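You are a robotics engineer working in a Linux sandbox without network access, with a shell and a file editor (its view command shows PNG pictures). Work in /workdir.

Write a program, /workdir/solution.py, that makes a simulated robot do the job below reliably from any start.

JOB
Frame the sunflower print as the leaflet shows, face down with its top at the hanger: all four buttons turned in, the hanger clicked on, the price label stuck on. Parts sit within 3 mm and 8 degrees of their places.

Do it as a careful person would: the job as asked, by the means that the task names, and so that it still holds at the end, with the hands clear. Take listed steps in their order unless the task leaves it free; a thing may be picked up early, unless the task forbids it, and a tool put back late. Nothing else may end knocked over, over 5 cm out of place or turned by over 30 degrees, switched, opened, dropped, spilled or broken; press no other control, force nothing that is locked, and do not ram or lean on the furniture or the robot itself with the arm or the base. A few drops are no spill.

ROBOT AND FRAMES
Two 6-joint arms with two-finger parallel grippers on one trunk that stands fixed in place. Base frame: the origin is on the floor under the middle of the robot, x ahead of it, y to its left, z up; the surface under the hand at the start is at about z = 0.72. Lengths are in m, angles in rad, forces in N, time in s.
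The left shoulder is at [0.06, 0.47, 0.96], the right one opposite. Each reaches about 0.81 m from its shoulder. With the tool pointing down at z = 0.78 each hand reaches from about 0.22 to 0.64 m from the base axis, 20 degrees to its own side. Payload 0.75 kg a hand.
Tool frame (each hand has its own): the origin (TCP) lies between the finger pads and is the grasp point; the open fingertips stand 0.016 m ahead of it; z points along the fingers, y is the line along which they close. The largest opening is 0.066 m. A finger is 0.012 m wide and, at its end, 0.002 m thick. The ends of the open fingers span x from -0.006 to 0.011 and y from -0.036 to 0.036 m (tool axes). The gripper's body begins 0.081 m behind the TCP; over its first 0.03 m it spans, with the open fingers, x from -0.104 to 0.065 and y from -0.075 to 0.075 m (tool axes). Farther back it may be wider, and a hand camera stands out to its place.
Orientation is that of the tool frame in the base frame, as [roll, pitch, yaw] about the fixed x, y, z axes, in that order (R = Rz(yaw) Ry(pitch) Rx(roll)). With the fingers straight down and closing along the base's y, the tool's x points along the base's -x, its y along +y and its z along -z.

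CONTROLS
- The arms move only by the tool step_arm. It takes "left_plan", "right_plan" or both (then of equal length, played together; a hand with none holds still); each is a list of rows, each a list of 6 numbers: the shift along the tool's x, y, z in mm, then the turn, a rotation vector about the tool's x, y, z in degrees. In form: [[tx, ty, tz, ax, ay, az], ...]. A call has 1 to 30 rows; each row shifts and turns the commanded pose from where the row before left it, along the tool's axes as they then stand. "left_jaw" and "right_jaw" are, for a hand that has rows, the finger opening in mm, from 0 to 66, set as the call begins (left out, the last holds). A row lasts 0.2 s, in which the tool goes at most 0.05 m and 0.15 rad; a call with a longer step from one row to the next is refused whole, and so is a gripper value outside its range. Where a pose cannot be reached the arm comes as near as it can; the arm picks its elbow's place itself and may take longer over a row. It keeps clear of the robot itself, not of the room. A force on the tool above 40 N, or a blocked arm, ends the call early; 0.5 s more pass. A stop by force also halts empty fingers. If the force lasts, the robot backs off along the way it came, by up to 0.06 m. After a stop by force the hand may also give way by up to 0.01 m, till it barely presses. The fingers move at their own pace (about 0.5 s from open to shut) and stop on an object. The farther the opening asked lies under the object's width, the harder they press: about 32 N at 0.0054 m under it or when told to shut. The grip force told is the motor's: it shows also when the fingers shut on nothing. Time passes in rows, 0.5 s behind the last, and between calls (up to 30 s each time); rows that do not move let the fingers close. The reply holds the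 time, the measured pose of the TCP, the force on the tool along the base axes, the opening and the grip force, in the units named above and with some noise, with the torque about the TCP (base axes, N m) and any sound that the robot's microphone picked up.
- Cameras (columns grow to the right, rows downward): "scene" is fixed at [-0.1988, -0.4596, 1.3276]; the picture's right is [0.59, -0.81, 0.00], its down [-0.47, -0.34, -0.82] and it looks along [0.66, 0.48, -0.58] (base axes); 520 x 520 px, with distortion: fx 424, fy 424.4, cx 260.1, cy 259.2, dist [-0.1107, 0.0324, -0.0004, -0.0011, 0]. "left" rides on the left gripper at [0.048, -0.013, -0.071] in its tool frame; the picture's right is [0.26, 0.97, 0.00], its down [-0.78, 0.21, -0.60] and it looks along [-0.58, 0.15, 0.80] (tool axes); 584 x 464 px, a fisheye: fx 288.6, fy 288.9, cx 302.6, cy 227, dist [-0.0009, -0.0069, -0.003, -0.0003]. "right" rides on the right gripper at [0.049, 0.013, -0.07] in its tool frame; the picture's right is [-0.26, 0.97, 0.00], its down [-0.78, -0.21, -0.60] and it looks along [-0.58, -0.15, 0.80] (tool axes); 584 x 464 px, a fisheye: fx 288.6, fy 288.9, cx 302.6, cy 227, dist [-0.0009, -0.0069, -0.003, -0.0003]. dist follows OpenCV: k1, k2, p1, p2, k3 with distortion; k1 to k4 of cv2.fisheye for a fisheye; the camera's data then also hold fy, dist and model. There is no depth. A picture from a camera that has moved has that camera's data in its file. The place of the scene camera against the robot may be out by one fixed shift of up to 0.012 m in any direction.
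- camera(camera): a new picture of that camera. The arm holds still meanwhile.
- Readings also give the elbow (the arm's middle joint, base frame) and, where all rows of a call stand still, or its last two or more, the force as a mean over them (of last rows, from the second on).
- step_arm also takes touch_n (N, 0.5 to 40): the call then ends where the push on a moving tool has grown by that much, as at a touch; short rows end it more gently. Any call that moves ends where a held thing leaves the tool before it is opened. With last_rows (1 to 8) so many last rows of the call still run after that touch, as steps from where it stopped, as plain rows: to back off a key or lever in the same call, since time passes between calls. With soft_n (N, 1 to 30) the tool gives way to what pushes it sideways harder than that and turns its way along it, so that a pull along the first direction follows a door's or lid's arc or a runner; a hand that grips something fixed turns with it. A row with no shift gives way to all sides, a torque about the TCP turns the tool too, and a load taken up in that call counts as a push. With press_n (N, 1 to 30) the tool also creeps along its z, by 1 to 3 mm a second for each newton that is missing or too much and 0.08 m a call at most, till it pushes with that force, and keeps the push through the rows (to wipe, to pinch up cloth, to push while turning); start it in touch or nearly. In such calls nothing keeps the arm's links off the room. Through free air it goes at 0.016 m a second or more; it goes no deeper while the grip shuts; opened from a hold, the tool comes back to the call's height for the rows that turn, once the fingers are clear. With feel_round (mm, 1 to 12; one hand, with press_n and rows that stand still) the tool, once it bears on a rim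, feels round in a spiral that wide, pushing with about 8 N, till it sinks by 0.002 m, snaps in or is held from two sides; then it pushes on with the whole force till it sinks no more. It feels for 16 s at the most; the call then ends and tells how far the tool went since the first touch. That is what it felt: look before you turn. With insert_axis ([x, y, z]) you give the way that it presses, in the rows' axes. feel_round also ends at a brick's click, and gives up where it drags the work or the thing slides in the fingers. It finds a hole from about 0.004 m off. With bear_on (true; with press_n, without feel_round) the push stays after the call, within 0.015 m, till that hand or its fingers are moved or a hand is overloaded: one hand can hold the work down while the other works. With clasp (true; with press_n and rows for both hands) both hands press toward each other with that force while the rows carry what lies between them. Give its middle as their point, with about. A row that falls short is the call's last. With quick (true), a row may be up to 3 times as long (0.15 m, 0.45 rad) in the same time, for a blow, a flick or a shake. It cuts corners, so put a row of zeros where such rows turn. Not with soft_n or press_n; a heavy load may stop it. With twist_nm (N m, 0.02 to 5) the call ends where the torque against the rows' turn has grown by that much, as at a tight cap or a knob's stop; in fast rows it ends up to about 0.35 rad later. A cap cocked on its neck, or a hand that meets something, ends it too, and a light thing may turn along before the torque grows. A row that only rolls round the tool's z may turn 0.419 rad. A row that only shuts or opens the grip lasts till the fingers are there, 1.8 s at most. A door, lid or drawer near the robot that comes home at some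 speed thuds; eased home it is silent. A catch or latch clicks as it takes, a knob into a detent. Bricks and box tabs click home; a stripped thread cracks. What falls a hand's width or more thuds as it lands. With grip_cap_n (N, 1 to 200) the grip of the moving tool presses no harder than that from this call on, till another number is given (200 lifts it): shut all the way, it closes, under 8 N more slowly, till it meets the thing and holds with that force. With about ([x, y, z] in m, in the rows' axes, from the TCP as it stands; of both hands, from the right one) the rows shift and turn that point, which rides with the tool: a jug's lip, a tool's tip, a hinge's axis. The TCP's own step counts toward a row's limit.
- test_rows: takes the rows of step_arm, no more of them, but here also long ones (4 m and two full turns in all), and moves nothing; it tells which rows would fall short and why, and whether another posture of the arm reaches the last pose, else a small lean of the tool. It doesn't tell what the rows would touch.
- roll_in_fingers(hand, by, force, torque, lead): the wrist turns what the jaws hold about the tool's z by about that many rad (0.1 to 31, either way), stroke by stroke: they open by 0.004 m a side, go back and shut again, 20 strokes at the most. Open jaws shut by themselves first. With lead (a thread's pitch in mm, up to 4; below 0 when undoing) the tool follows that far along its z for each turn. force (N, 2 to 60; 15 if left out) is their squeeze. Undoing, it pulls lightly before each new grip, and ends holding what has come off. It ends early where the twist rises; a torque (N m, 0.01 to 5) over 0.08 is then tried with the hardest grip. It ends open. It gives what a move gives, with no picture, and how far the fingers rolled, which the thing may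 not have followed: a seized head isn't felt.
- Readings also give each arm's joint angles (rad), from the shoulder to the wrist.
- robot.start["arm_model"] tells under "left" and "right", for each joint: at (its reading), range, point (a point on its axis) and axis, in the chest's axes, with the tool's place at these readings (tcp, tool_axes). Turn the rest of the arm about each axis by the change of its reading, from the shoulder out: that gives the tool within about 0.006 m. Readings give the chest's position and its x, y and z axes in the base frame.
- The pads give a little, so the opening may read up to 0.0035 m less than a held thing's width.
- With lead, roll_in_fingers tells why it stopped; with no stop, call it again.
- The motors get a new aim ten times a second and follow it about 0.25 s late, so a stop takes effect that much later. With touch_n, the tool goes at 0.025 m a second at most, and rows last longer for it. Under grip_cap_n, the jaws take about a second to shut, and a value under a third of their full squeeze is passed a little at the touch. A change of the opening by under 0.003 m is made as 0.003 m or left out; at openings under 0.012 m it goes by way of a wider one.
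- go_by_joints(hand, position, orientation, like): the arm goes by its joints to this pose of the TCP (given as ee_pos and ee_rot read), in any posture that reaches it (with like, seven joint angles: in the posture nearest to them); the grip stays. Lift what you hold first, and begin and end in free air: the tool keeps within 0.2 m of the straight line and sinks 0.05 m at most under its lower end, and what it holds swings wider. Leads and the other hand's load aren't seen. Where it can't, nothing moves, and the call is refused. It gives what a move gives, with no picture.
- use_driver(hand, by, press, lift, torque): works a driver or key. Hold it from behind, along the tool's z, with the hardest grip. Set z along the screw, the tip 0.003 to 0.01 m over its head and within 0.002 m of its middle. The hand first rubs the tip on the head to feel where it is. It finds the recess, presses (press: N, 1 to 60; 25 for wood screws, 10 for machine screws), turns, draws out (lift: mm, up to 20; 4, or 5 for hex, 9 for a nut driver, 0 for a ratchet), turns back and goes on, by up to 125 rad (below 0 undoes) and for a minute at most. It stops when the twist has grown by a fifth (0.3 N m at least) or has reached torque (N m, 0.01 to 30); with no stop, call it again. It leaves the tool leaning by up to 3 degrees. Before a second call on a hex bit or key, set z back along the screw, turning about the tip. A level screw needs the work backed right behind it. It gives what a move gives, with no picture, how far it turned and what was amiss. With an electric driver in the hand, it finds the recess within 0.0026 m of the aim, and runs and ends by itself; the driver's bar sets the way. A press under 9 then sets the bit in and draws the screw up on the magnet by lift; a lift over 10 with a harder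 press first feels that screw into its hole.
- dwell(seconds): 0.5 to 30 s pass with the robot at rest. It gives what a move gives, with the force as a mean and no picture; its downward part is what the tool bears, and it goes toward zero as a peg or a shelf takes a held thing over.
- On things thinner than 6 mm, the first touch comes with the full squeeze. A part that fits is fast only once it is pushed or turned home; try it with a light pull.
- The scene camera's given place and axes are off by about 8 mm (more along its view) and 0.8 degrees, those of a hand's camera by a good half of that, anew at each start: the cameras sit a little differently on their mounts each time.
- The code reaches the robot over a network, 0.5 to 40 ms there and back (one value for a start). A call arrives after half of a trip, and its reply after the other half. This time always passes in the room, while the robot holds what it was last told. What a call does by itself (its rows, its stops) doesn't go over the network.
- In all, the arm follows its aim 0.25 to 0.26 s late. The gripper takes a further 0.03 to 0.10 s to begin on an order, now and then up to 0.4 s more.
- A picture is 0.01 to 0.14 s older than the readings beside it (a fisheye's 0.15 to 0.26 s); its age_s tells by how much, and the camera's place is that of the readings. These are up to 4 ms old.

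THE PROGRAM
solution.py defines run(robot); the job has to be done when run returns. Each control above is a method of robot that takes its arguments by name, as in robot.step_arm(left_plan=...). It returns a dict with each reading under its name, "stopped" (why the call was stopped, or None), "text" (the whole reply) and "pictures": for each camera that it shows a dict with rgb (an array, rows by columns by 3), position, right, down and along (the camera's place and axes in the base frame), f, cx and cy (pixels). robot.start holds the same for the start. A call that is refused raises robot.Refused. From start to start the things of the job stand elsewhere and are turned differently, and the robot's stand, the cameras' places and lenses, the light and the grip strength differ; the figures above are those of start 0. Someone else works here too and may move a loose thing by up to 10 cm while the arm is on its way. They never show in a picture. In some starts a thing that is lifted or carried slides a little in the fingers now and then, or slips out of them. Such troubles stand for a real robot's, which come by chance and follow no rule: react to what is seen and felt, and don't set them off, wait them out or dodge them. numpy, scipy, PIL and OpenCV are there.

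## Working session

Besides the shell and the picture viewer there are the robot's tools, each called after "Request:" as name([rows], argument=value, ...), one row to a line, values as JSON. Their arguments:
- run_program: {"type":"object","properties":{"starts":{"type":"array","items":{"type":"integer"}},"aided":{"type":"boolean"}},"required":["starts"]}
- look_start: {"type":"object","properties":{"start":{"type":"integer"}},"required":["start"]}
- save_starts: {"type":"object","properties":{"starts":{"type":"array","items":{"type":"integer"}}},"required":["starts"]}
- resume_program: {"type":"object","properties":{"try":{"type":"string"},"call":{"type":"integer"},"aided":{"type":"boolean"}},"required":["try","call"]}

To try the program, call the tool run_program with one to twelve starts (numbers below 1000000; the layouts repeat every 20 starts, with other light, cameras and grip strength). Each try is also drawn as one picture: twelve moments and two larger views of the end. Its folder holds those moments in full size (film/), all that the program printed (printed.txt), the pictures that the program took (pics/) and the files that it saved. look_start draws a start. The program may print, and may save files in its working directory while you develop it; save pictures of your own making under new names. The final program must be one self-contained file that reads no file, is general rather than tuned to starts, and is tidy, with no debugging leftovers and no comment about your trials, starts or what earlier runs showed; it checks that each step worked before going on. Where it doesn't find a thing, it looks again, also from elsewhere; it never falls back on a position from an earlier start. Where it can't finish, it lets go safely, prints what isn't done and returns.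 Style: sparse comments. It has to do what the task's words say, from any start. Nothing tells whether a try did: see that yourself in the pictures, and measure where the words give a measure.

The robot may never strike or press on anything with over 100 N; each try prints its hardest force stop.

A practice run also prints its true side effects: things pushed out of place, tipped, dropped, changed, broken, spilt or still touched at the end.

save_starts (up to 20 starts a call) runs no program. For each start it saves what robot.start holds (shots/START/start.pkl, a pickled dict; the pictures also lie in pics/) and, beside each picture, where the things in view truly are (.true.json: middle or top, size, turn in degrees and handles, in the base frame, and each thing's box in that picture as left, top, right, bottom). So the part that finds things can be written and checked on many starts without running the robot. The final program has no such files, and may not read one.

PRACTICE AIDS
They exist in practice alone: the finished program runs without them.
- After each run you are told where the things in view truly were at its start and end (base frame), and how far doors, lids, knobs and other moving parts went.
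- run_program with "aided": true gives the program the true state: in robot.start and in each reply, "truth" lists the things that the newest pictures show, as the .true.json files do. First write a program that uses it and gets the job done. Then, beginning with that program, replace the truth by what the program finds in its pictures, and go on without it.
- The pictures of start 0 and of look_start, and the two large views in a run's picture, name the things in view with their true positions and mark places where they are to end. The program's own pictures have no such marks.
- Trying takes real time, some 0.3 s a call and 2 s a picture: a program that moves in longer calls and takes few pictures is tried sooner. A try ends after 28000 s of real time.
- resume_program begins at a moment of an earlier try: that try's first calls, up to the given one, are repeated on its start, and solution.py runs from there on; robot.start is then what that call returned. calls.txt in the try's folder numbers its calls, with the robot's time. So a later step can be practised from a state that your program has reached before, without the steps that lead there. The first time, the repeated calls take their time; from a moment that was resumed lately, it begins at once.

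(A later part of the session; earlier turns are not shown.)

View /workdir/v/a.png

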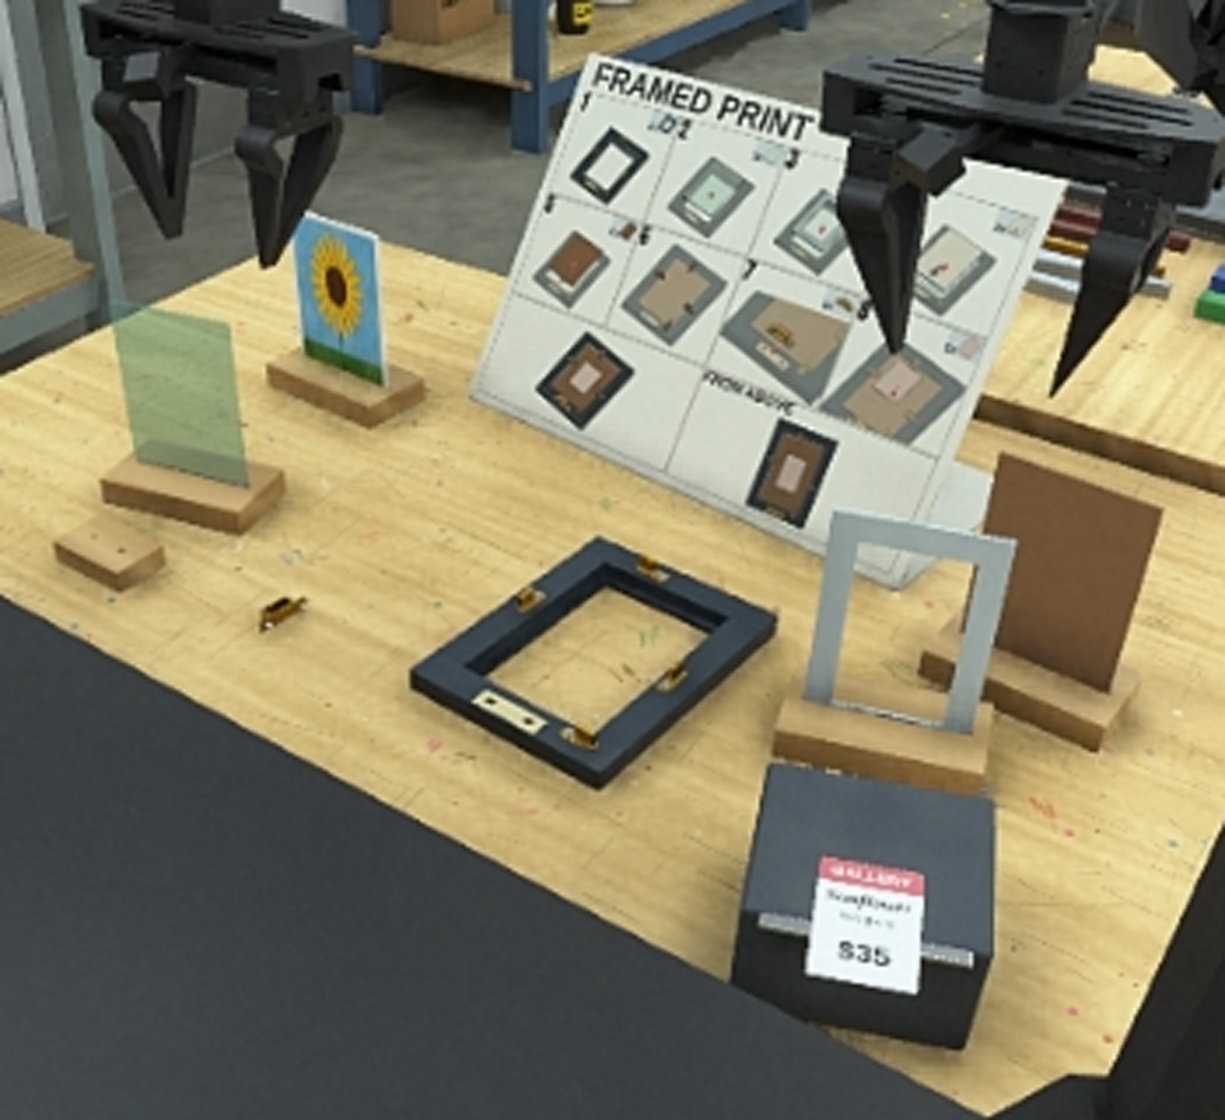

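View /workdir/v/b.png

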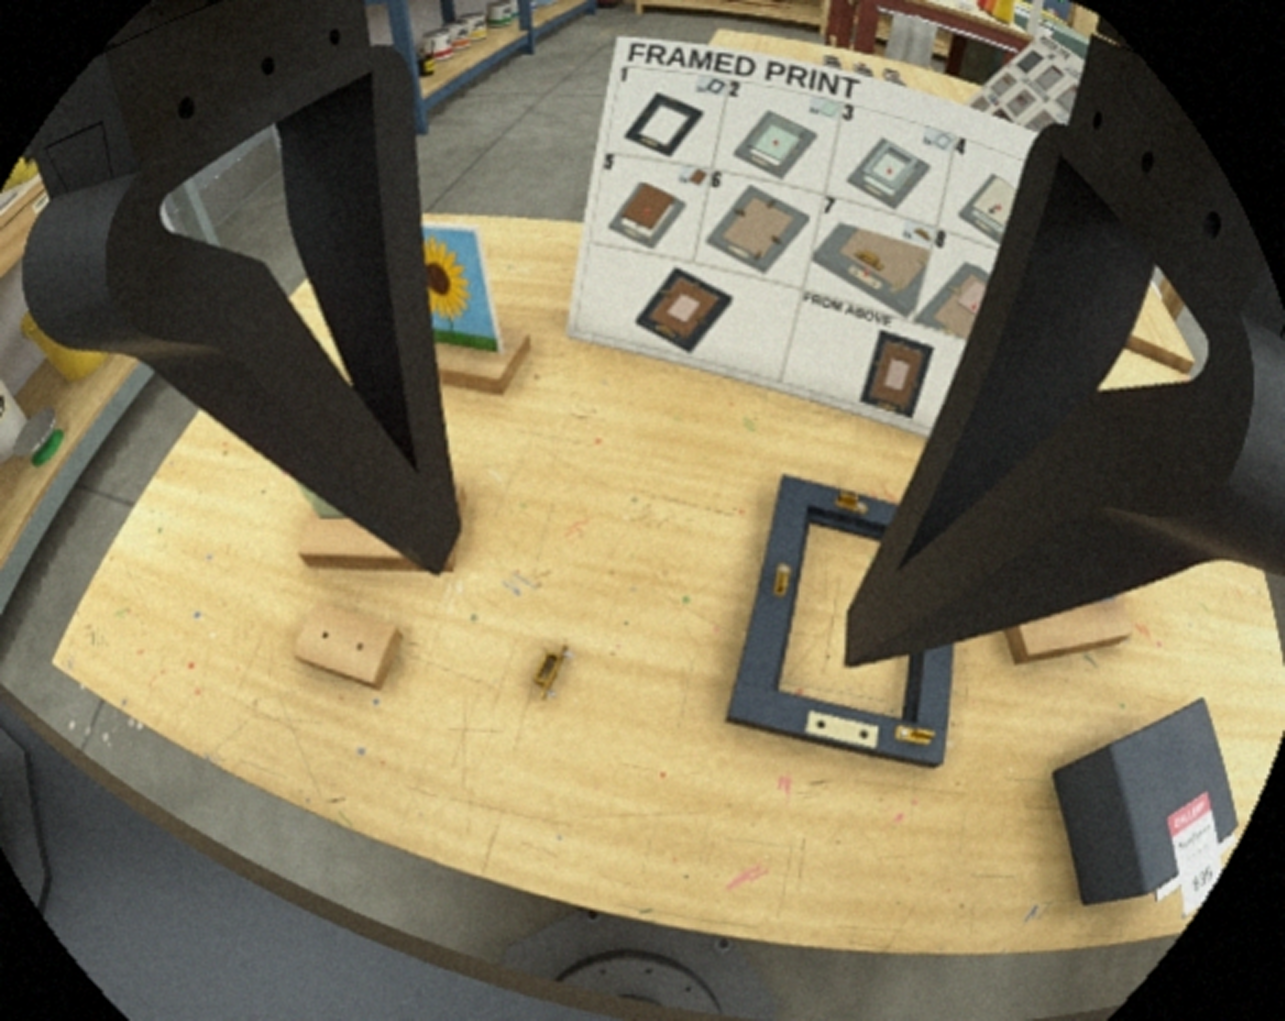

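View /workdir/v/c.png

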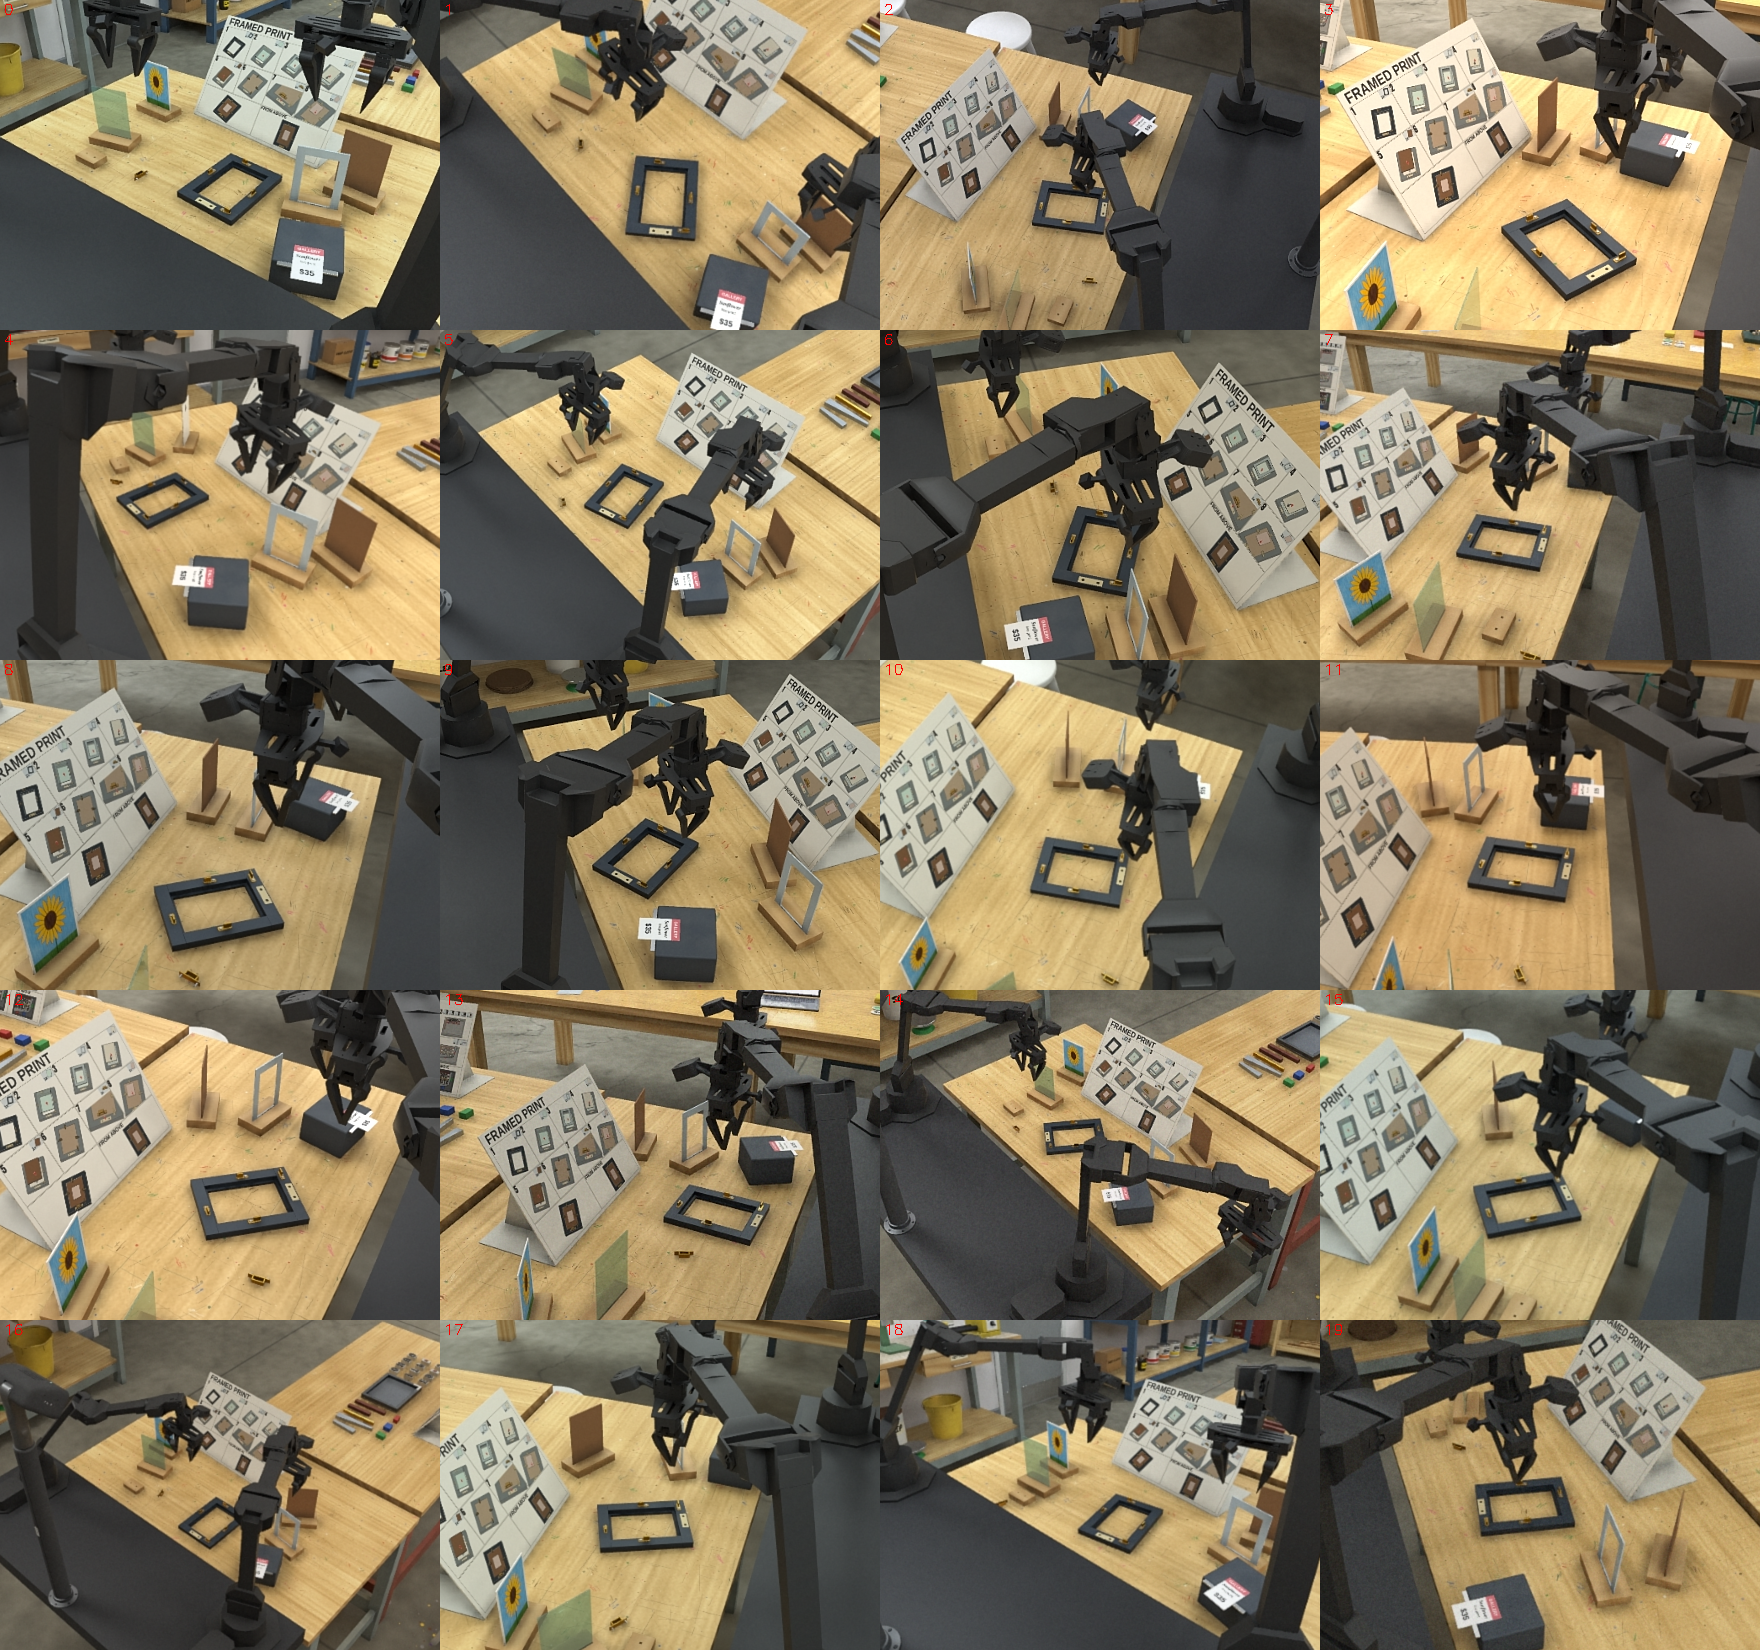

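```bash
cd /workdir; cat > truth.py <<'E'
import json,glob
def truth(k):
    d={}
    for c in ['scene','left','right']:
        try: t=json.load(open(f'shots/{k}/pics/000_{c}.true.json'))
        except: continue
        for th in t['things']:
            n=th['name']
            if n=='sheet holder': n+=str(th['centre'])
            d.setdefault(n,th)
    return d
E
python3 -c "
from truth import truth
import pickle
T=[truth(k) for k in range(20)]
for n in ['picture frame','glass pane','window mat','sunflower print','backing board','price label','picture hanger','label feeder','hanger block']:
    print(n)
    for k in range(20):
        t=T[k].get(n)
        print('  ',k,t and (t['centre'],t['size'],t['yaw'],t['tilt'],t['foot_top_z']))
print(set(n for t in T for n in t if 'holder' not in n))
for k in range(20):
    s=pickle.load(open(f'shots/{k}/start.pkl','rb'))
    print(k,s['left_ee_pos'],s['left_ee_rot'],s['right_ee_pos'],s['right_ee_rot'],s['chest position'],s['arm_model']['left']['point'][1],s['pictures']['scene']['position'],s['pictures']['left']['f'],s['pictures']['left']['rgb'].shape,s['pictures']['scene']['rgb'].shape)
"
```

```text
picture frame
   0 ([0.453, -0.057, 0.728], [0.151, 0.201, 0.016], -94.0, 0, [0.72, 0.736])
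   1 ([0.363, -0.024, 0.728], [0.151, 0.201, 0.016], -47.0, 0, [0.72, 0.736])
   2 ([0.43, -0.023, 0.728], [0.151, 0.201, 0.016], -78.0, 0, [0.72, 0.736])
   3 ([0.437, 0.022, 0.728], [0.151, 0.201, 0.016], -121.0, 0, [0.72, 0.736])
   4 ([0.395, 0.07, 0.728], [0.151, 0.201, 0.016], -77.0, 0, [0.72, 0.736])
   5 ([0.422, 0.068, 0.728], [0.151, 0.201, 0.016], -71.0, 0, [0.72, 0.736])
   6 ([0.445, -0.083, 0.728], [0.151, 0.201, 0.016], -29.0, 0, [0.72, 0.736])
   7 ([0.476, 0.002, 0.728], [0.151, 0.201, 0.016], -82.0, 0, [0.72, 0.736])
   8 ([0.45, 0.025, 0.728], [0.151, 0.201, 0.016], -52.0, 0, [0.72, 0.736])
   9 ([0.379, -0.011, 0.728], [0.151, 0.201, 0.016], -56.0, 0, [0.72, 0.736])
   10 ([0.447, -0.045, 0.728], [0.151, 0.201, 0.016], -76.0, 0, [0.72, 0.736])
   11 ([0.402, -0.059, 0.728], [0.151, 0.201, 0.016], -96.0, 0, [0.72, 0.736])
   12 ([0.444, 0.016, 0.728], [0.151, 0.201, 0.016], -47.0, 0, [0.72, 0.736])
   13 ([0.389, -0.051, 0.728], [0.151, 0.201, 0.016], -92.0, 0, [0.72, 0.736])
   14 ([0.465, 0.079, 0.728], [0.151, 0.201, 0.016], -122.0, 0, [0.72, 0.736])
   15 ([0.494, 0.07, 0.728], [0.151, 0.201, 0.016], -51.0, 0, [0.72, 0.736])
   16 ([0.399, -0.058, 0.728], [0.151, 0.201, 0.016], -90.0, 0, [0.72, 0.736])
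   17 ([0.445, -0.052, 0.728], [0.151, 0.201, 0.016], -66.0, 0, [0.72, 0.736])
   18 ([0.441, -0.001, 0.728], [0.151, 0.201, 0.016], -81.0, 0, [0.72, 0.736])
   19 ([0.454, -0.065, 0.728], [0.151, 0.201, 0.016], -101.0, 0, [0.72, 0.736])
glass pane
   0 ([0.439, 0.305, 0.802], [0.102, 0.152, 0.002], -77.0, 89, [0.726, 0.878])
   1 ([0.394, 0.353, 0.802], [0.102, 0.152, 0.002], -73.0, 89, [0.726, 0.878])
   2 ([0.439, 0.343, 0.802], [0.102, 0.152, 0.002], -82.0, 89, [0.726, 0.878])
   3 ([0.461, 0.318, 0.802], [0.102, 0.152, 0.002], -76.0, 89, [0.726, 0.878])
   4 ([0.434, 0.318, 0.802], [0.102, 0.152, 0.002], -71.0, 89, [0.726, 0.878])
   5 ([0.435, 0.322, 0.802], [0.102, 0.152, 0.002], -102.0, 89, [0.726, 0.878])
   6 ([0.371, 0.345, 0.802], [0.102, 0.152, 0.002], -79.0, 89, [0.726, 0.878])
   7 ([0.496, 0.304, 0.802], [0.102, 0.152, 0.002], -83.0, 89, [0.726, 0.878])
   8 ([0.452, 0.32, 0.802], [0.102, 0.152, 0.002], -80.0, 89, [0.726, 0.878])
   9 ([0.441, 0.328, 0.802], [0.102, 0.152, 0.002], -109.0, 89, [0.726, 0.878])
   10 ([0.445, 0.341, 0.802], [0.102, 0.152, 0.002], -117.0, 89, [0.726, 0.878])
   11 ([0.466, 0.332, 0.802], [0.102, 0.152, 0.002], -76.0, 89, [0.726, 0.878])
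   12 ([0.43, 0.39, 0.802], [0.102, 0.152, 0.002], -81.0, 89, [0.726, 0.878])
   13 ([0.464, 0.325, 0.802], [0.102, 0.152, 0.002], -95.0, 89, [0.726, 0.878])
   14 ([0.513, 0.316, 0.802], [0.102, 0.152, 0.002], -81.0, 89, [0.726, 0.878])
   15 ([0.469, 0.365, 0.802], [0.102, 0.152, 0.002], -91.0, 89, [0.726, 0.878])
   16 ([0.465, 0.305, 0.802], [0.102, 0.152, 0.002], -79.0, 89, [0.726, 0.878])
   17 ([0.446, 0.35, 0.802], [0.102, 0.152, 0.002], -121.0, 89, [0.726, 0.878])
   18 ([0.418, 0.304, 0.802], [0.102, 0.152, 0.002], -90.0, 89, [0.726, 0.878])
   19 ([0.437, 0.348, 0.802], [0.102, 0.152, 0.002], -107.0, 89, [0.726, 0.878])
window mat
   0 ([0.488, -0.243, 0.802], [0.102, 0.152, 0.002], -73.0, 91, [0.726, 0.878])
   1 ([0.442, -0.27, 0.802], [0.102, 0.152, 0.002], -90.0, 91, [0.726, 0.878])
   2 ([0.5, -0.309, 0.802], [0.102, 0.152, 0.002], -88.0, 91, [0.726, 0.878])
   3 ([0.485, -0.332, 0.802], [0.102, 0.152, 0.002], -99.0, 91, [0.726, 0.878])
   4 ([0.536, -0.281, 0.802], [0.102, 0.152, 0.002], -61.0, 91, [0.726, 0.878])
   5 ([0.495, -0.33, 0.802], [0.102, 0.152, 0.002], -90.0, 91, [0.726, 0.878])
   6 ([0.439, -0.308, 0.802], [0.102, 0.152, 0.002], -93.0, 91, [0.726, 0.878])
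   7 ([0.516, -0.334, 0.802], [0.102, 0.152, 0.002], -114.0, 91, [0.726, 0.878])
   8 ([0.464, -0.268, 0.802], [0.102, 0.152, 0.002], -90.0, 91, [0.726, 0.878])
   9 ([0.584, -0.29, 0.802], [0.102, 0.152, 0.002], -83.0, 91, [0.726, 0.878])
   10 ([0.486, -0.365, 0.802], [0.102, 0.152, 0.002], -77.0, 91, [0.726, 0.878])
   11 ([0.538, -0.272, 0.802], [0.102, 0.152, 0.002], -103.0, 91, [0.726, 0.878])
   12 ([0.538, -0.258, 0.802], [0.102, 0.152, 0.002], -101.0, 91, [0.726, 0.878])
   13 ([0.522, -0.261, 0.802], [0.102, 0.152, 0.002], -108.0, 91, [0.726, 0.878])
   14 ([0.535, -0.262, 0.802], [0.102, 0.152, 0.002], -93.0, 91, [0.726, 0.878])
   15 ([0.546, -0.289, 0.802], [0.102, 0.152, 0.002], -70.0, 91, [0.726, 0.878])
   16 ([0.481, -0.313, 0.802], [0.102, 0.152, 0.002], -97.0, 91, [0.726, 0.878])
   17 ([0.444, -0.316, 0.802], [0.102, 0.152, 0.002], -61.0, 91, [0.726, 0.878])
   18 ([0.503, -0.298, 0.802], [0.102, 0.152, 0.002], -102.0, 91, [0.726, 0.878])
   19 ([0.535, -0.314, 0.802], [0.102, 0.152, 0.002], -99.0, 91, [0.726, 0.878])
sunflower print
   0 ([0.637, 0.324, 0.802], [0.102, 0.152, 0.002], -94.0, 89, [0.726, 0.878])
   1 ([0.517, 0.417, 0.802], [0.102, 0.152, 0.002], -87.0, 89, [0.726, 0.878])
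   2 ([0.567, 0.312, 0.802], [0.102, 0.152, 0.002], -60.0, 89, [0.726, 0.878])
   3 ([0.61, 0.33, 0.802], [0.102, 0.152, 0.002], -85.0, 89, [0.726, 0.878])
   4 ([0.587, 0.333, 0.802], [0.102, 0.152, 0.002], -126.0, 89, [0.726, 0.878])
   5 ([0.547, 0.344, 0.802], [0.102, 0.152, 0.002], -95.0, 89, [0.726, 0.878])
   6 ([0.579, 0.309, 0.802], [0.102, 0.152, 0.002], -83.0, 89, [0.726, 0.878])
   7 ([0.634, 0.315, 0.802], [0.102, 0.152, 0.002], -107.0, 89, [0.726, 0.878])
   8 ([0.642, 0.24, 0.802], [0.102, 0.152, 0.002], -101.0, 89, [0.726, 0.878])
   9 ([0.581, 0.412, 0.802], [0.102, 0.152, 0.002], -66.0, 89, [0.726, 0.878])
   10 ([0.619, 0.322, 0.802], [0.102, 0.152, 0.002], -86.0, 89, [0.726, 0.878])
   11 ([0.563, 0.32, 0.802], [0.102, 0.152, 0.002], -90.0, 89, [0.726, 0.878])
   12 ([0.586, 0.358, 0.802], [0.102, 0.152, 0.002], -74.0, 89, [0.726, 0.878])
   13 ([0.587, 0.413, 0.802], [0.102, 0.152, 0.002], -66.0, 89, [0.726, 0.878])
   14 ([0.685, 0.36, 0.802], [0.102, 0.152, 0.002], -79.0, 89, [0.726, 0.878])
   15 ([0.574, 0.339, 0.802], [0.102, 0.152, 0.002], -86.0, 89, [0.726, 0.878])
   16 ([0.579, 0.359, 0.802], [0.102, 0.152, 0.002], -87.0, 89, [0.726, 0.878])
   17 ([0.565, 0.314, 0.802], [0.102, 0.152, 0.002], -87.0, 89, [0.726, 0.878])
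   18 ([0.54, 0.337, 0.802], [0.102, 0.152, 0.002], -98.0, 89, [0.726, 0.878])
   19 ([0.557, 0.366, 0.802], [0.102, 0.152, 0.002], -102.0, 89, [0.726, 0.878])
backing board
   0 ([0.593, -0.299, 0.802], [0.102, 0.152, 0.003], -93.0, 90, [0.726, 0.878])
   1 ([0.527, -0.32, 0.802], [0.102, 0.152, 0.003], -94.0, 90, [0.726, 0.878])
   2 ([0.592, -0.295, 0.802], [0.102, 0.152, 0.003], -85.0, 90, [0.726, 0.878])
   3 ([0.601, -0.265, 0.802], [0.102, 0.152, 0.003], -89.0, 90, [0.726, 0.878])
   4 ([0.657, -0.332, 0.802], [0.102, 0.152, 0.003], -83.0, 90, [0.726, 0.878])
   5 ([0.597, -0.37, 0.802], [0.102, 0.152, 0.003], -108.0, 90, [0.726, 0.878])
   6 ([0.527, -0.297, 0.802], [0.102, 0.152, 0.003], -91.0, 90, [0.726, 0.878])
   7 ([0.732, -0.311, 0.802], [0.102, 0.152, 0.003], -99.0, 90, [0.726, 0.878])
   8 ([0.585, -0.281, 0.802], [0.102, 0.152, 0.003], -87.0, 90, [0.726, 0.878])
   9 ([0.632, -0.136, 0.802], [0.102, 0.152, 0.003], -102.0, 90, [0.726, 0.878])
   10 ([0.618, -0.326, 0.802], [0.102, 0.152, 0.003], -67.0, 90, [0.726, 0.878])
   11 ([0.653, -0.287, 0.802], [0.102, 0.152, 0.003], -70.0, 90, [0.726, 0.878])
   12 ([0.673, -0.203, 0.802], [0.102, 0.152, 0.003], -65.0, 90, [0.726, 0.878])
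   13 ([0.68, -0.268, 0.802], [0.102, 0.152, 0.003], -79.0, 90, [0.726, 0.878])
   14 ([0.715, -0.259, 0.802], [0.102, 0.152, 0.003], -103.0, 90, [0.726, 0.878])
   15 ([0.68, -0.171, 0.802], [0.102, 0.152, 0.003], -59.0, 90, [0.726, 0.878])
   16 ([0.613, -0.279, 0.802], [0.102, 0.152, 0.003], -55.0, 90, [0.726, 0.878])
   17 ([0.661, -0.25, 0.802], [0.102, 0.152, 0.003], -117.0, 90, [0.726, 0.878])
   18 ([0.609, -0.335, 0.802], [0.102, 0.152, 0.003], -85.0, 90, [0.726, 0.878])
   19 ([0.67, -0.32, 0.802], [0.102, 0.152, 0.003], -128.0, 90, [0.726, 0.878])
price label
   0 ([0.278, -0.319, 0.795], [0.05, 0.075, 0.0], -69.0, 0, [0.795, 0.796])
   1 ([0.26, -0.308, 0.795], [0.05, 0.075, 0.0], -59.0, 0, [0.795, 0.796])
   2 ([0.321, -0.341, 0.795], [0.05, 0.075, 0.0], -110.0, 0, [0.795, 0.796])
   3 ([0.315, -0.295, 0.795], [0.05, 0.075, 0.0], -93.0, 0, [0.795, 0.796])
   4 ([0.318, -0.276, 0.795], [0.05, 0.075, 0.0], -122.0, 0, [0.795, 0.796])
   5 ([0.318, -0.303, 0.795], [0.05, 0.075, 0.0], -124.0, 0, [0.795, 0.796])
   6 ([0.255, -0.284, 0.795], [0.05, 0.075, 0.0], -92.0, 0, [0.795, 0.796])
   7 ([0.31, -0.364, 0.795], [0.05, 0.075, 0.0], -81.0, 0, [0.795, 0.796])
   8 ([0.297, -0.316, 0.795], [0.05, 0.075, 0.0], -103.0, 0, [0.795, 0.796])
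   9 ([0.307, -0.269, 0.795], [0.05, 0.075, 0.0], -114.0, 0, [0.795, 0.796])
   10 ([0.284, -0.335, 0.795], [0.05, 0.075, 0.0], -74.0, 0, [0.795, 0.796])
   11 ([0.269, -0.266, 0.795], [0.05, 0.075, 0.0], -93.0, 0, [0.795, 0.796])
   12 ([0.324, -0.27, 0.795], [0.05, 0.075, 0.0], -100.0, 0, [0.795, 0.796])
   13 ([0.297, -0.309, 0.795], [0.05, 0.075, 0.0], -60.0, 0, [0.795, 0.796])
   14 ([0.349, -0.265, 0.795], [0.05, 0.075, 0.0], -121.0, 0, [0.795, 0.796])
   15 ([0.326, -0.27, 0.795], [0.05, 0.075, 0.0], -111.0, 0, [0.795, 0.796])
   16 ([0.294, -0.341, 0.795], [0.05, 0.075, 0.0], -66.0, 0, [0.795, 0.796])
   17 ([0.249, -0.332, 0.795], [0.05, 0.075, 0.0], -90.0, 0, [0.795, 0.796])
   18 ([0.313, -0.345, 0.795], [0.05, 0.075, 0.0], -106.0, 0, [0.795, 0.796])
   19 ([0.264, -0.357, 0.795], [0.05, 0.075, 0.0], -92.0, 0, [0.795, 0.796])
picture hanger
   0 ([0.364, 0.143, 0.725], [0.04, 0.01, 0.017], 173.0, 90, [0.72, 0.73])
   1 ([0.308, 0.223, 0.725], [0.04, 0.01, 0.017], 50.0, 90, [0.72, 0.73])
   2 ([0.301, 0.182, 0.725], [0.04, 0.01, 0.017], 14.0, 90, [0.72, 0.73])
   3 ([0.308, 0.197, 0.725], [0.04, 0.01, 0.017], -143.0, 90, [0.72, 0.73])
   4 ([0.306, 0.211, 0.725], [0.04, 0.01, 0.017], -42.0, 90, [0.72, 0.73])
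   5 ([0.264, 0.163, 0.725], [0.04, 0.01, 0.017], 61.0, 90, [0.72, 0.73])
   6 ([0.394, 0.122, 0.725], [0.04, 0.01, 0.017], -97.0, 90, [0.72, 0.73])
   7 ([0.311, 0.279, 0.725], [0.04, 0.01, 0.017], -180.0, 90, [0.72, 0.73])
   8 ([0.432, 0.187, 0.725], [0.04, 0.01, 0.017], -12.0, 90, [0.72, 0.73])
   9 ([0.283, 0.252, 0.725], [0.04, 0.01, 0.017], -67.0, 90, [0.72, 0.73])
   10 ([0.283, 0.167, 0.725], [0.04, 0.01, 0.017], 175.0, 90, [0.72, 0.73])
   11 ([0.381, 0.207, 0.725], [0.04, 0.01, 0.017], 115.0, 90, [0.72, 0.73])
   12 ([0.344, 0.17, 0.725], [0.04, 0.01, 0.017], -170.0, 90, [0.72, 0.73])
   13 ([0.408, 0.113, 0.725], [0.04, 0.01, 0.017], -155.0, 90, [0.72, 0.73])
   14 ([0.334, 0.241, 0.725], [0.04, 0.01, 0.017], 89.0, 90, [0.72, 0.73])
   15 ([0.322, 0.352, 0.725], [0.04, 0.01, 0.017], 114.0, 90, [0.72, 0.73])
   16 ([0.383, 0.19, 0.725], [0.04, 0.01, 0.017], 18.0, 90, [0.72, 0.73])
   17 ([0.399, 0.235, 0.725], [0.04, 0.01, 0.017], 56.0, 90, [0.72, 0.73])
   18 ([0.282, 0.314, 0.725], [0.04, 0.01, 0.017], -15.0, 90, [0.72, 0.73])
   19 ([0.375, 0.193, 0.725], [0.04, 0.01, 0.017], -47.0, 90, [0.72, 0.73])
label feeder
   0 ([0.32, -0.303, 0.757], [0.12, 0.118, 0.075], -69.0, 0, [0.72, 0.795])
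   1 ([0.299, -0.285, 0.757], [0.12, 0.118, 0.075], -59.0, 0, [0.72, 0.795])
   2 ([0.364, -0.357, 0.757], [0.12, 0.118, 0.075], -110.0, 0, [0.72, 0.795])
   3 ([0.361, -0.297, 0.757], [0.12, 0.118, 0.075], -93.0, 0, [0.72, 0.795])
   4 ([0.357, -0.3, 0.757], [0.12, 0.118, 0.075], -122.0, 0, [0.72, 0.795])
   5 ([0.356, -0.328, 0.757], [0.12, 0.118, 0.075], -124.0, 0, [0.72, 0.795])
   6 ([0.3, -0.286, 0.757], [0.12, 0.118, 0.075], -92.0, 0, [0.72, 0.795])
   7 ([0.355, -0.357, 0.757], [0.12, 0.118, 0.075], -81.0, 0, [0.72, 0.795])
   8 ([0.341, -0.327, 0.757], [0.12, 0.118, 0.075], -103.0, 0, [0.72, 0.795])
   9 ([0.349, -0.288, 0.757], [0.12, 0.118, 0.075], -114.0, 0, [0.72, 0.795])
   10 ([0.327, -0.323, 0.757], [0.12, 0.118, 0.075], -74.0, 0, [0.72, 0.795])
   11 ([0.315, -0.268, 0.757], [0.12, 0.118, 0.075], -93.0, 0, [0.72, 0.795])
   12 ([0.368, -0.278, 0.757], [0.12, 0.118, 0.075], -100.0, 0, [0.72, 0.795])
   13 ([0.337, -0.286, 0.757], [0.12, 0.118, 0.075], -60.0, 0, [0.72, 0.795])
   14 None
   15 ([0.368, -0.286, 0.757], [0.12, 0.118, 0.075], -111.0, 0, [0.72, 0.795])
   16 ([0.335, -0.322, 0.757], [0.12, 0.118, 0.075], -66.0, 0, [0.72, 0.795])
   17 ([0.294, -0.332, 0.757], [0.12, 0.118, 0.075], -90.0, 0, [0.72, 0.795])
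   18 ([0.357, -0.358, 0.757], [0.12, 0.118, 0.075], -106.0, 0, [0.72, 0.795])
   19 ([0.31, -0.359, 0.757], [0.12, 0.118, 0.075], -92.0, 0, [0.72, 0.795])
hanger block
   0 ([0.34, 0.29, 0.729], [0.07, 0.044, 0.018], -90.0, 0, [0.72, 0.738])
   1 ([0.29, 0.34, 0.729], [0.07, 0.044, 0.018], -90.0, 0, [0.72, 0.738])
   2 ([0.34, 0.29, 0.729], [0.07, 0.044, 0.018], -90.0, 0, [0.72, 0.738])
   3 ([0.34, 0.29, 0.729], [0.07, 0.044, 0.018], -90.0, 0, [0.72, 0.738])
   4 ([0.34, 0.29, 0.729], [0.07, 0.044, 0.018], -90.0, 0, [0.72, 0.738])
   5 ([0.34, 0.29, 0.729], [0.07, 0.044, 0.018], -90.0, 0, [0.72, 0.738])
   6 ([0.29, 0.29, 0.729], [0.07, 0.044, 0.018], -90.0, 0, [0.72, 0.738])
   7 ([0.39, 0.24, 0.729], [0.07, 0.044, 0.018], -90.0, 0, [0.72, 0.738])
   8 ([0.34, 0.29, 0.729], [0.07, 0.044, 0.018], -90.0, 0, [0.72, 0.738])
   9 ([0.34, 0.34, 0.729], [0.07, 0.044, 0.018], -90.0, 0, [0.72, 0.738])
   10 ([0.34, 0.29, 0.729], [0.07, 0.044, 0.018], -90.0, 0, [0.72, 0.738])
   11 ([0.34, 0.29, 0.729], [0.07, 0.044, 0.018], -90.0, 0, [0.72, 0.738])
   12 ([0.34, 0.34, 0.729], [0.07, 0.044, 0.018], -90.0, 0, [0.72, 0.738])
   13 ([0.34, 0.34, 0.729], [0.07, 0.044, 0.018], -90.0, 0, [0.72, 0.738])
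   14 ([0.39, 0.34, 0.729], [0.07, 0.044, 0.018], -90.0, 0, [0.72, 0.738])
   15 ([0.39, 0.34, 0.729], [0.07, 0.044, 0.018], -90.0, 0, [0.72, 0.738])
   16 ([0.34, 0.29, 0.729], [0.07, 0.044, 0.018], -90.0, 0, [0.72, 0.738])
   17 ([0.34, 0.29, 0.729], [0.07, 0.044, 0.018], -90.0, 0, [0.72, 0.738])
   18 ([0.34, 0.29, 0.729], [0.07, 0.044, 0.018], -90.0, 0, [0.72, 0.738])
   19 ([0.34, 0.29, 0.729], [0.07, 0.044, 0.018], -90.0, 0, [0.72, 0.738])
{'picture frame', 'left turn button', 'right turn button', 'glass pane', 'price label', 'label feeder', 'sunflower print', 'window mat', 'framing leaflet', 'top turn button', 'hanger block', 'picture hanger', 'backing board', 'bottom turn button'}
0 [0.2824, 0.065, 1.0467] [3.129, -0.007, 3.14] [0.3498, -0.2943, 1.0628] [-3.137, -0.007, -3.14] [0.0001, -0.0, 0.96] [0.06, 0.47, 0.0] [-0.1988 -0.4596  1.3276] 288.6 (464, 584, 3) (520, 520, 3)
1 [0.3473, 0.0677, 0.9728] [3.131, -0.007, -3.141] [0.4085, -0.3339, 0.9908] [-3.14, -0.009, -3.14] [-0.0002, -0.0001, 0.9599] [0.06, 0.47, 0.0] [-0.0028 -0.3671  1.6091] 288.6 (464, 584, 3) (520, 520, 3)
2 [0.3453, 0.0805, 1.0146] [3.131, -0.007, 3.14] [0.4546, -0.3359, 0.9631] [-3.138, -0.01, -3.142] [0.0001, 0.0001, 0.9599] [0.06, 0.47, 0.0] [0.0609 0.9295 2.1609] 288.6 (464, 584, 3) (520, 520, 3)
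3 [0.3377, 0.1065, 1.0282] [3.131, -0.007, 3.14] [0.3488, -0.231, 0.9694] [-3.135, -0.007, -3.14] [0.0, -0.0001, 0.9598] [0.06, 0.47, 0.0] [0.1922 0.713  1.4013] 288.6 (464, 584, 3) (520, 520, 3)
4 [0.3372, 0.1068, 1.0311] [3.133, -0.007, 3.14] [0.4453, -0.2837, 0.992] [-3.134, -0.01, -3.14] [-0.0001, -0.0001, 0.9601] [0.06, 0.47, 0.0] [ 0.0914 -0.7421  1.3522] 288.6 (464, 584, 3) (520, 520, 3)
5 [0.2861, 0.0451, 1.06] [3.129, -0.007, 3.14] [0.4405, -0.3277, 1.0453] [3.142, -0.009, -3.14] [0.0002, 0.0001, 0.96] [0.06, 0.47, 0.0] [-0.3454 -0.9237  2.0888] 288.6 (464, 584, 3) (520, 520, 3)
6 [0.2868, 0.0437, 1.043] [3.131, -0.007, 3.14] [0.4083, -0.3036, 1.0495] [-3.136, -0.011, -3.14] [-0.0001, 0.0001, 0.9602] [0.06, 0.47, 0.0] [ 0.1908 -0.8579  1.7013] 288.6 (464, 584, 3) (520, 520, 3)
7 [0.4039, 0.1071, 0.9569] [3.131, -0.012, -3.141] [0.3762, -0.182, 0.9778] [-3.133, -0.009, -3.142] [-0.0002, 0.0001, 0.9601] [0.06, 0.47, 0.0] [0.1696 0.7011 1.4067] 288.6 (464, 584, 3) (520, 520, 3)
8 [0.3348, 0.1148, 1.0399] [3.131, -0.01, 3.14] [0.3135, -0.1642, 1.0672] [-3.137, -0.007, -3.14] [0.0002, 0.0001, 0.9601] [0.06, 0.47, 0.0] [0.217  0.6571 1.3966] 288.6 (464, 584, 3) (520, 520, 3)
9 [0.3365, 0.1112, 1.0349] [3.131, -0.007, 3.14] [0.3747, -0.1852, 0.972] [-3.133, -0.007, 3.141] [-0.0001, 0.0001, 0.9601] [0.06, 0.47, 0.0] [ 0.0518 -0.9037  1.626 ] 288.6 (464, 584, 3) (520, 520, 3)
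10 [0.2851, 0.055, 1.0504] [3.128, -0.007, -3.142] [0.4043, -0.3268, 0.9891] [-3.138, -0.009, -3.14] [-0.0001, 0.0, 0.9601] [0.06, 0.47, 0.0] [0.1126 0.6935 1.8944] 288.6 (464, 584, 3) (520, 520, 3)
11 [0.3474, 0.0674, 0.9894] [3.129, -0.007, 3.14] [0.348, -0.2312, 1.0251] [-3.136, -0.007, -3.14] [0.0001, 0.0001, 0.9598] [0.06, 0.47, 0.0] [0.3303 0.7014 1.4341] 288.6 (464, 584, 3) (520, 520, 3)
12 [0.2808, 0.0731, 1.0568] [3.131, -0.005, 3.141] [0.381, -0.1713, 0.964] [-3.133, -0.009, 3.141] [0.0, 0.0001, 0.9602] [0.06, 0.47, 0.0] [0.1622 0.6694 1.4613] 288.6 (464, 584, 3) (520, 520, 3)
13 [0.3496, 0.0548, 0.9867] [3.131, -0.007, -3.14] [0.3934, -0.2292, 1.0285] [-3.136, -0.009, -3.14] [-0.0001, -0.0002, 0.9601] [0.06, 0.47, 0.0] [0.0699 1.0642 1.5232] 288.6 (464, 584, 3) (520, 520, 3)
14 [0.3321, 0.1238, 1.0355] [3.131, -0.007, 3.14] [0.3137, -0.729, 1.0071] [3.116, -0.026, -3.142] [-0.0002, -0.0001, 0.9599] [0.06, 0.47, 0.0] [-0.4917 -1.1858  2.1039] 288.6 (464, 584, 3) (520, 520, 3)
15 [0.3645, 0.2051, 1.0] [3.133, -0.009, 3.14] [0.3872, -0.1557, 0.9794] [-3.133, -0.012, -3.142] [-0.0, -0.0001, 0.9602] [0.06, 0.47, 0.0] [0.0917 0.9594 1.6471] 288.6 (464, 584, 3) (520, 520, 3)
16 [0.3529, 0.0351, 1.0321] [3.128, -0.009, -3.141] [0.4079, -0.3338, 1.0575] [-3.141, -0.01, -3.14] [-0.0001, -0.0001, 0.9601] [0.06, 0.47, 0.0] [-0.7487 -1.0685  2.3069] 288.6 (464, 584, 3) (520, 520, 3)
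17 [0.3449, 0.0833, 1.0326] [3.131, -0.009, 3.14] [0.3807, -0.2756, 0.9764] [-3.136, -0.009, -3.14] [0.0, 0.0, 0.9599] [0.06, 0.47, 0.0] [0.1064 0.9593 1.6082] 288.6 (464, 584, 3) (520, 520, 3)
18 [0.4043, 0.1059, 0.9614] [3.133, -0.01, 3.138] [0.4283, -0.2822, 0.972] [-3.138, -0.01, -3.142] [0.0001, -0.0, 0.9599] [0.06, 0.47, 0.0] [-0.2565 -0.4898  1.3542] 288.6 (464, 584, 3) (520, 520, 3)
19 [0.3436, 0.0842, 0.9743] [3.13, -0.009, 3.14] [0.3702, -0.2426, 1.0003] [-3.136, -0.009, 3.141] [-0.0, 0.0002, 0.96] [0.06, 0.47, 0.0] [ 0.1305 -0.9533  1.6164] 288.6 (464, 584, 3) (520, 520, 3)
```

Request:
look_start(start=3)

```text
time: 0.0
left_ee_pos: [0.3377, 0.1065, 1.0282]
left_ee_rot: [3.131, -0.007, 3.14]
left_ft_force: [0.5, 0.9, 0.1]
left_wrist_torque: [-0.03, 0.0, -0.01]
left_finger_gap: 0.0659
left_grip_force: 0.1
left_joint angles: [0.918, 0.354, 0.0, 1.192, 0.0, 1.607, 0.916]
left_elbow: [0.1569, 0.343, 1.221]
right_ee_pos: [0.3488, -0.231, 0.9694]
right_ee_rot: [-3.135, -0.007, -3.14]
right_ft_force: [0.2, 0.6, -1.0]
right_wrist_torque: [-0.02, 0.03, -0.02]
right_finger_gap: 0.0659
right_grip_force: 0.0
right_joint angles: [0.693, 0.099, 0.0, 1.754, 0.0, 1.3, 0.689]
right_elbow: [0.128, -0.413, 1.2529]
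chest position: [0.0, -0.0001, 0.9598]
chest axes: [[1.0, -0.0004, 0.0], [0.0004, 1.0, 0.0], [0.0, 0.0, 1.0]]
pictures: runs/002_start3/pics/000_scene.png, runs/002_start3/pics/000_right.png, runs/002_start3/pics/000_left.png
```

View /workdir/runs/002_start3/pics/000_scene.png

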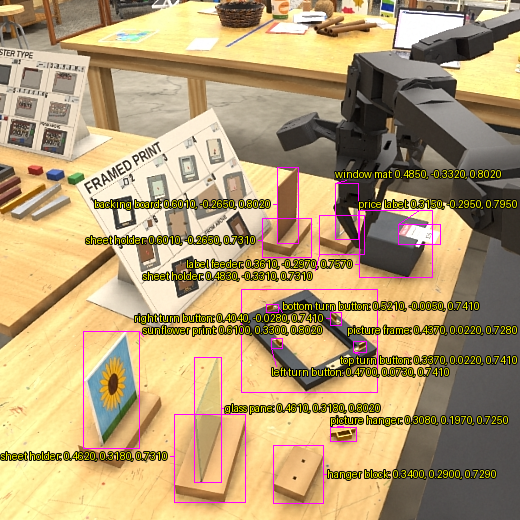

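```bash
cd /workdir; python3 -c "
from truth import truth
for k in range(20): print(k,truth(k).get('framing leaflet'))
for k in [3,6]:
  for n,t in truth(k).items():
    if 'button' in n or 'frame' in n: print(t)
import cv2
i=cv2.imread('shots/3/pics/000_scene.png'); cv2.imwrite('v/a.png',cv2.resize(i[90:420,50:420],None,fx=4,fy=4,interpolation=cv2.INTER_CUBIC))
"
```

```text
0 None
1 None
2 None
3 None
4 None
5 None
6 None
7 None
8 None
9 None
10 None
11 None
12 None
13 {'name': 'framing leaflet', 'centre': [0.725, 0.045, 0.853], 'size': [0.42, 0.193, 0.265], 'yaw': -90.0, 'tilt': 0, 'foot_top_z': [0.72, 0.985], 'box': [98, 164, 261, 367]}
14 None
15 None
16 None
17 None
18 None
19 None
{'name': 'picture frame', 'centre': [0.437, 0.022, 0.728], 'size': [0.151, 0.201, 0.016], 'yaw': -121.0, 'tilt': 0, 'foot_top_z': [0.72, 0.736], 'box': [241, 289, 377, 392]}
{'name': 'top turn button', 'centre': [0.337, 0.022, 0.741], 'handles': [[0.336, 0.021, 0.744]], 'moves': 'turns', 'axis': [0.0, 0.0, 1.0], 'pivot': [0.342, 0.031, 0.736], 'now': 0.0, 'shut_open': [0.0, 90.0], 'box': [353, 341, 366, 352]}
{'name': 'right turn button', 'centre': [0.404, -0.028, 0.741], 'handles': [[0.406, -0.03, 0.744]], 'moves': 'turns', 'axis': [0.0, 0.0, 1.0], 'pivot': [0.395, -0.023, 0.736], 'now': 0.0, 'shut_open': [0.0, 90.0], 'box': [330, 312, 341, 325]}
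{'name': 'left turn button', 'centre': [0.47, 0.073, 0.741], 'handles': [[0.469, 0.074, 0.744]], 'moves': 'turns', 'axis': [0.0, 0.0, 1.0], 'pivot': [0.479, 0.068, 0.736], 'now': 0.0, 'shut_open': [0.0, 90.0], 'box': [271, 338, 282, 348]}
{'name': 'bottom turn button', 'centre': [0.521, -0.005, 0.741], 'handles': [[0.522, -0.003, 0.744]], 'moves': 'turns', 'axis': [0.0, 0.0, 1.0], 'pivot': [0.516, -0.014, 0.736], 'now': 0.0, 'shut_open': [0.0, 90.0], 'box': [266, 304, 278, 312]}
{'name': 'picture frame', 'centre': [0.445, -0.083, 0.728], 'size': [0.151, 0.201, 0.016], 'yaw': -29.0, 'tilt': 0, 'foot_top_z': [0.72, 0.736], 'box': [231, 266, 321, 357]}
{'name': 'top turn button', 'centre': [0.449, -0.183, 0.741], 'handles': [[0.451, -0.184, 0.744]], 'moves': 'turns', 'axis': [0.0, 0.0, 1.0], 'pivot': [0.44, -0.178, 0.736], 'now': 0.0, 'shut_open': [0.0, 90.0], 'box': [290, 339, 302, 346]}
{'name': 'left turn button', 'centre': [0.393, -0.051, 0.741], 'handles': [[0.392, -0.053, 0.744]], 'moves': 'turns', 'axis': [0.0, 0.0, 1.0], 'pivot': [0.398, -0.043, 0.736], 'now': 0.0, 'shut_open': [0.0, 90.0], 'box': [250, 294, 256, 304]}
{'name': 'bottom turn button', 'centre': [0.469, 0.002, 0.741], 'handles': [[0.468, 0.003, 0.744]], 'moves': 'turns', 'axis': [0.0, 0.0, 1.0], 'pivot': [0.478, -0.003, 0.736], 'now': 0.0, 'shut_open': [0.0, 90.0], 'box': [276, 270, 288, 278]}
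{'name': 'right turn button', 'centre': [0.497, -0.114, 0.741], 'handles': [[0.498, -0.112, 0.744]], 'moves': 'turns', 'axis': [0.0, 0.0, 1.0], 'pivot': [0.492, -0.123, 0.736], 'now': 0.0, 'shut_open': [0.0, 90.0], 'box': [306, 307, 312, 318]}
```

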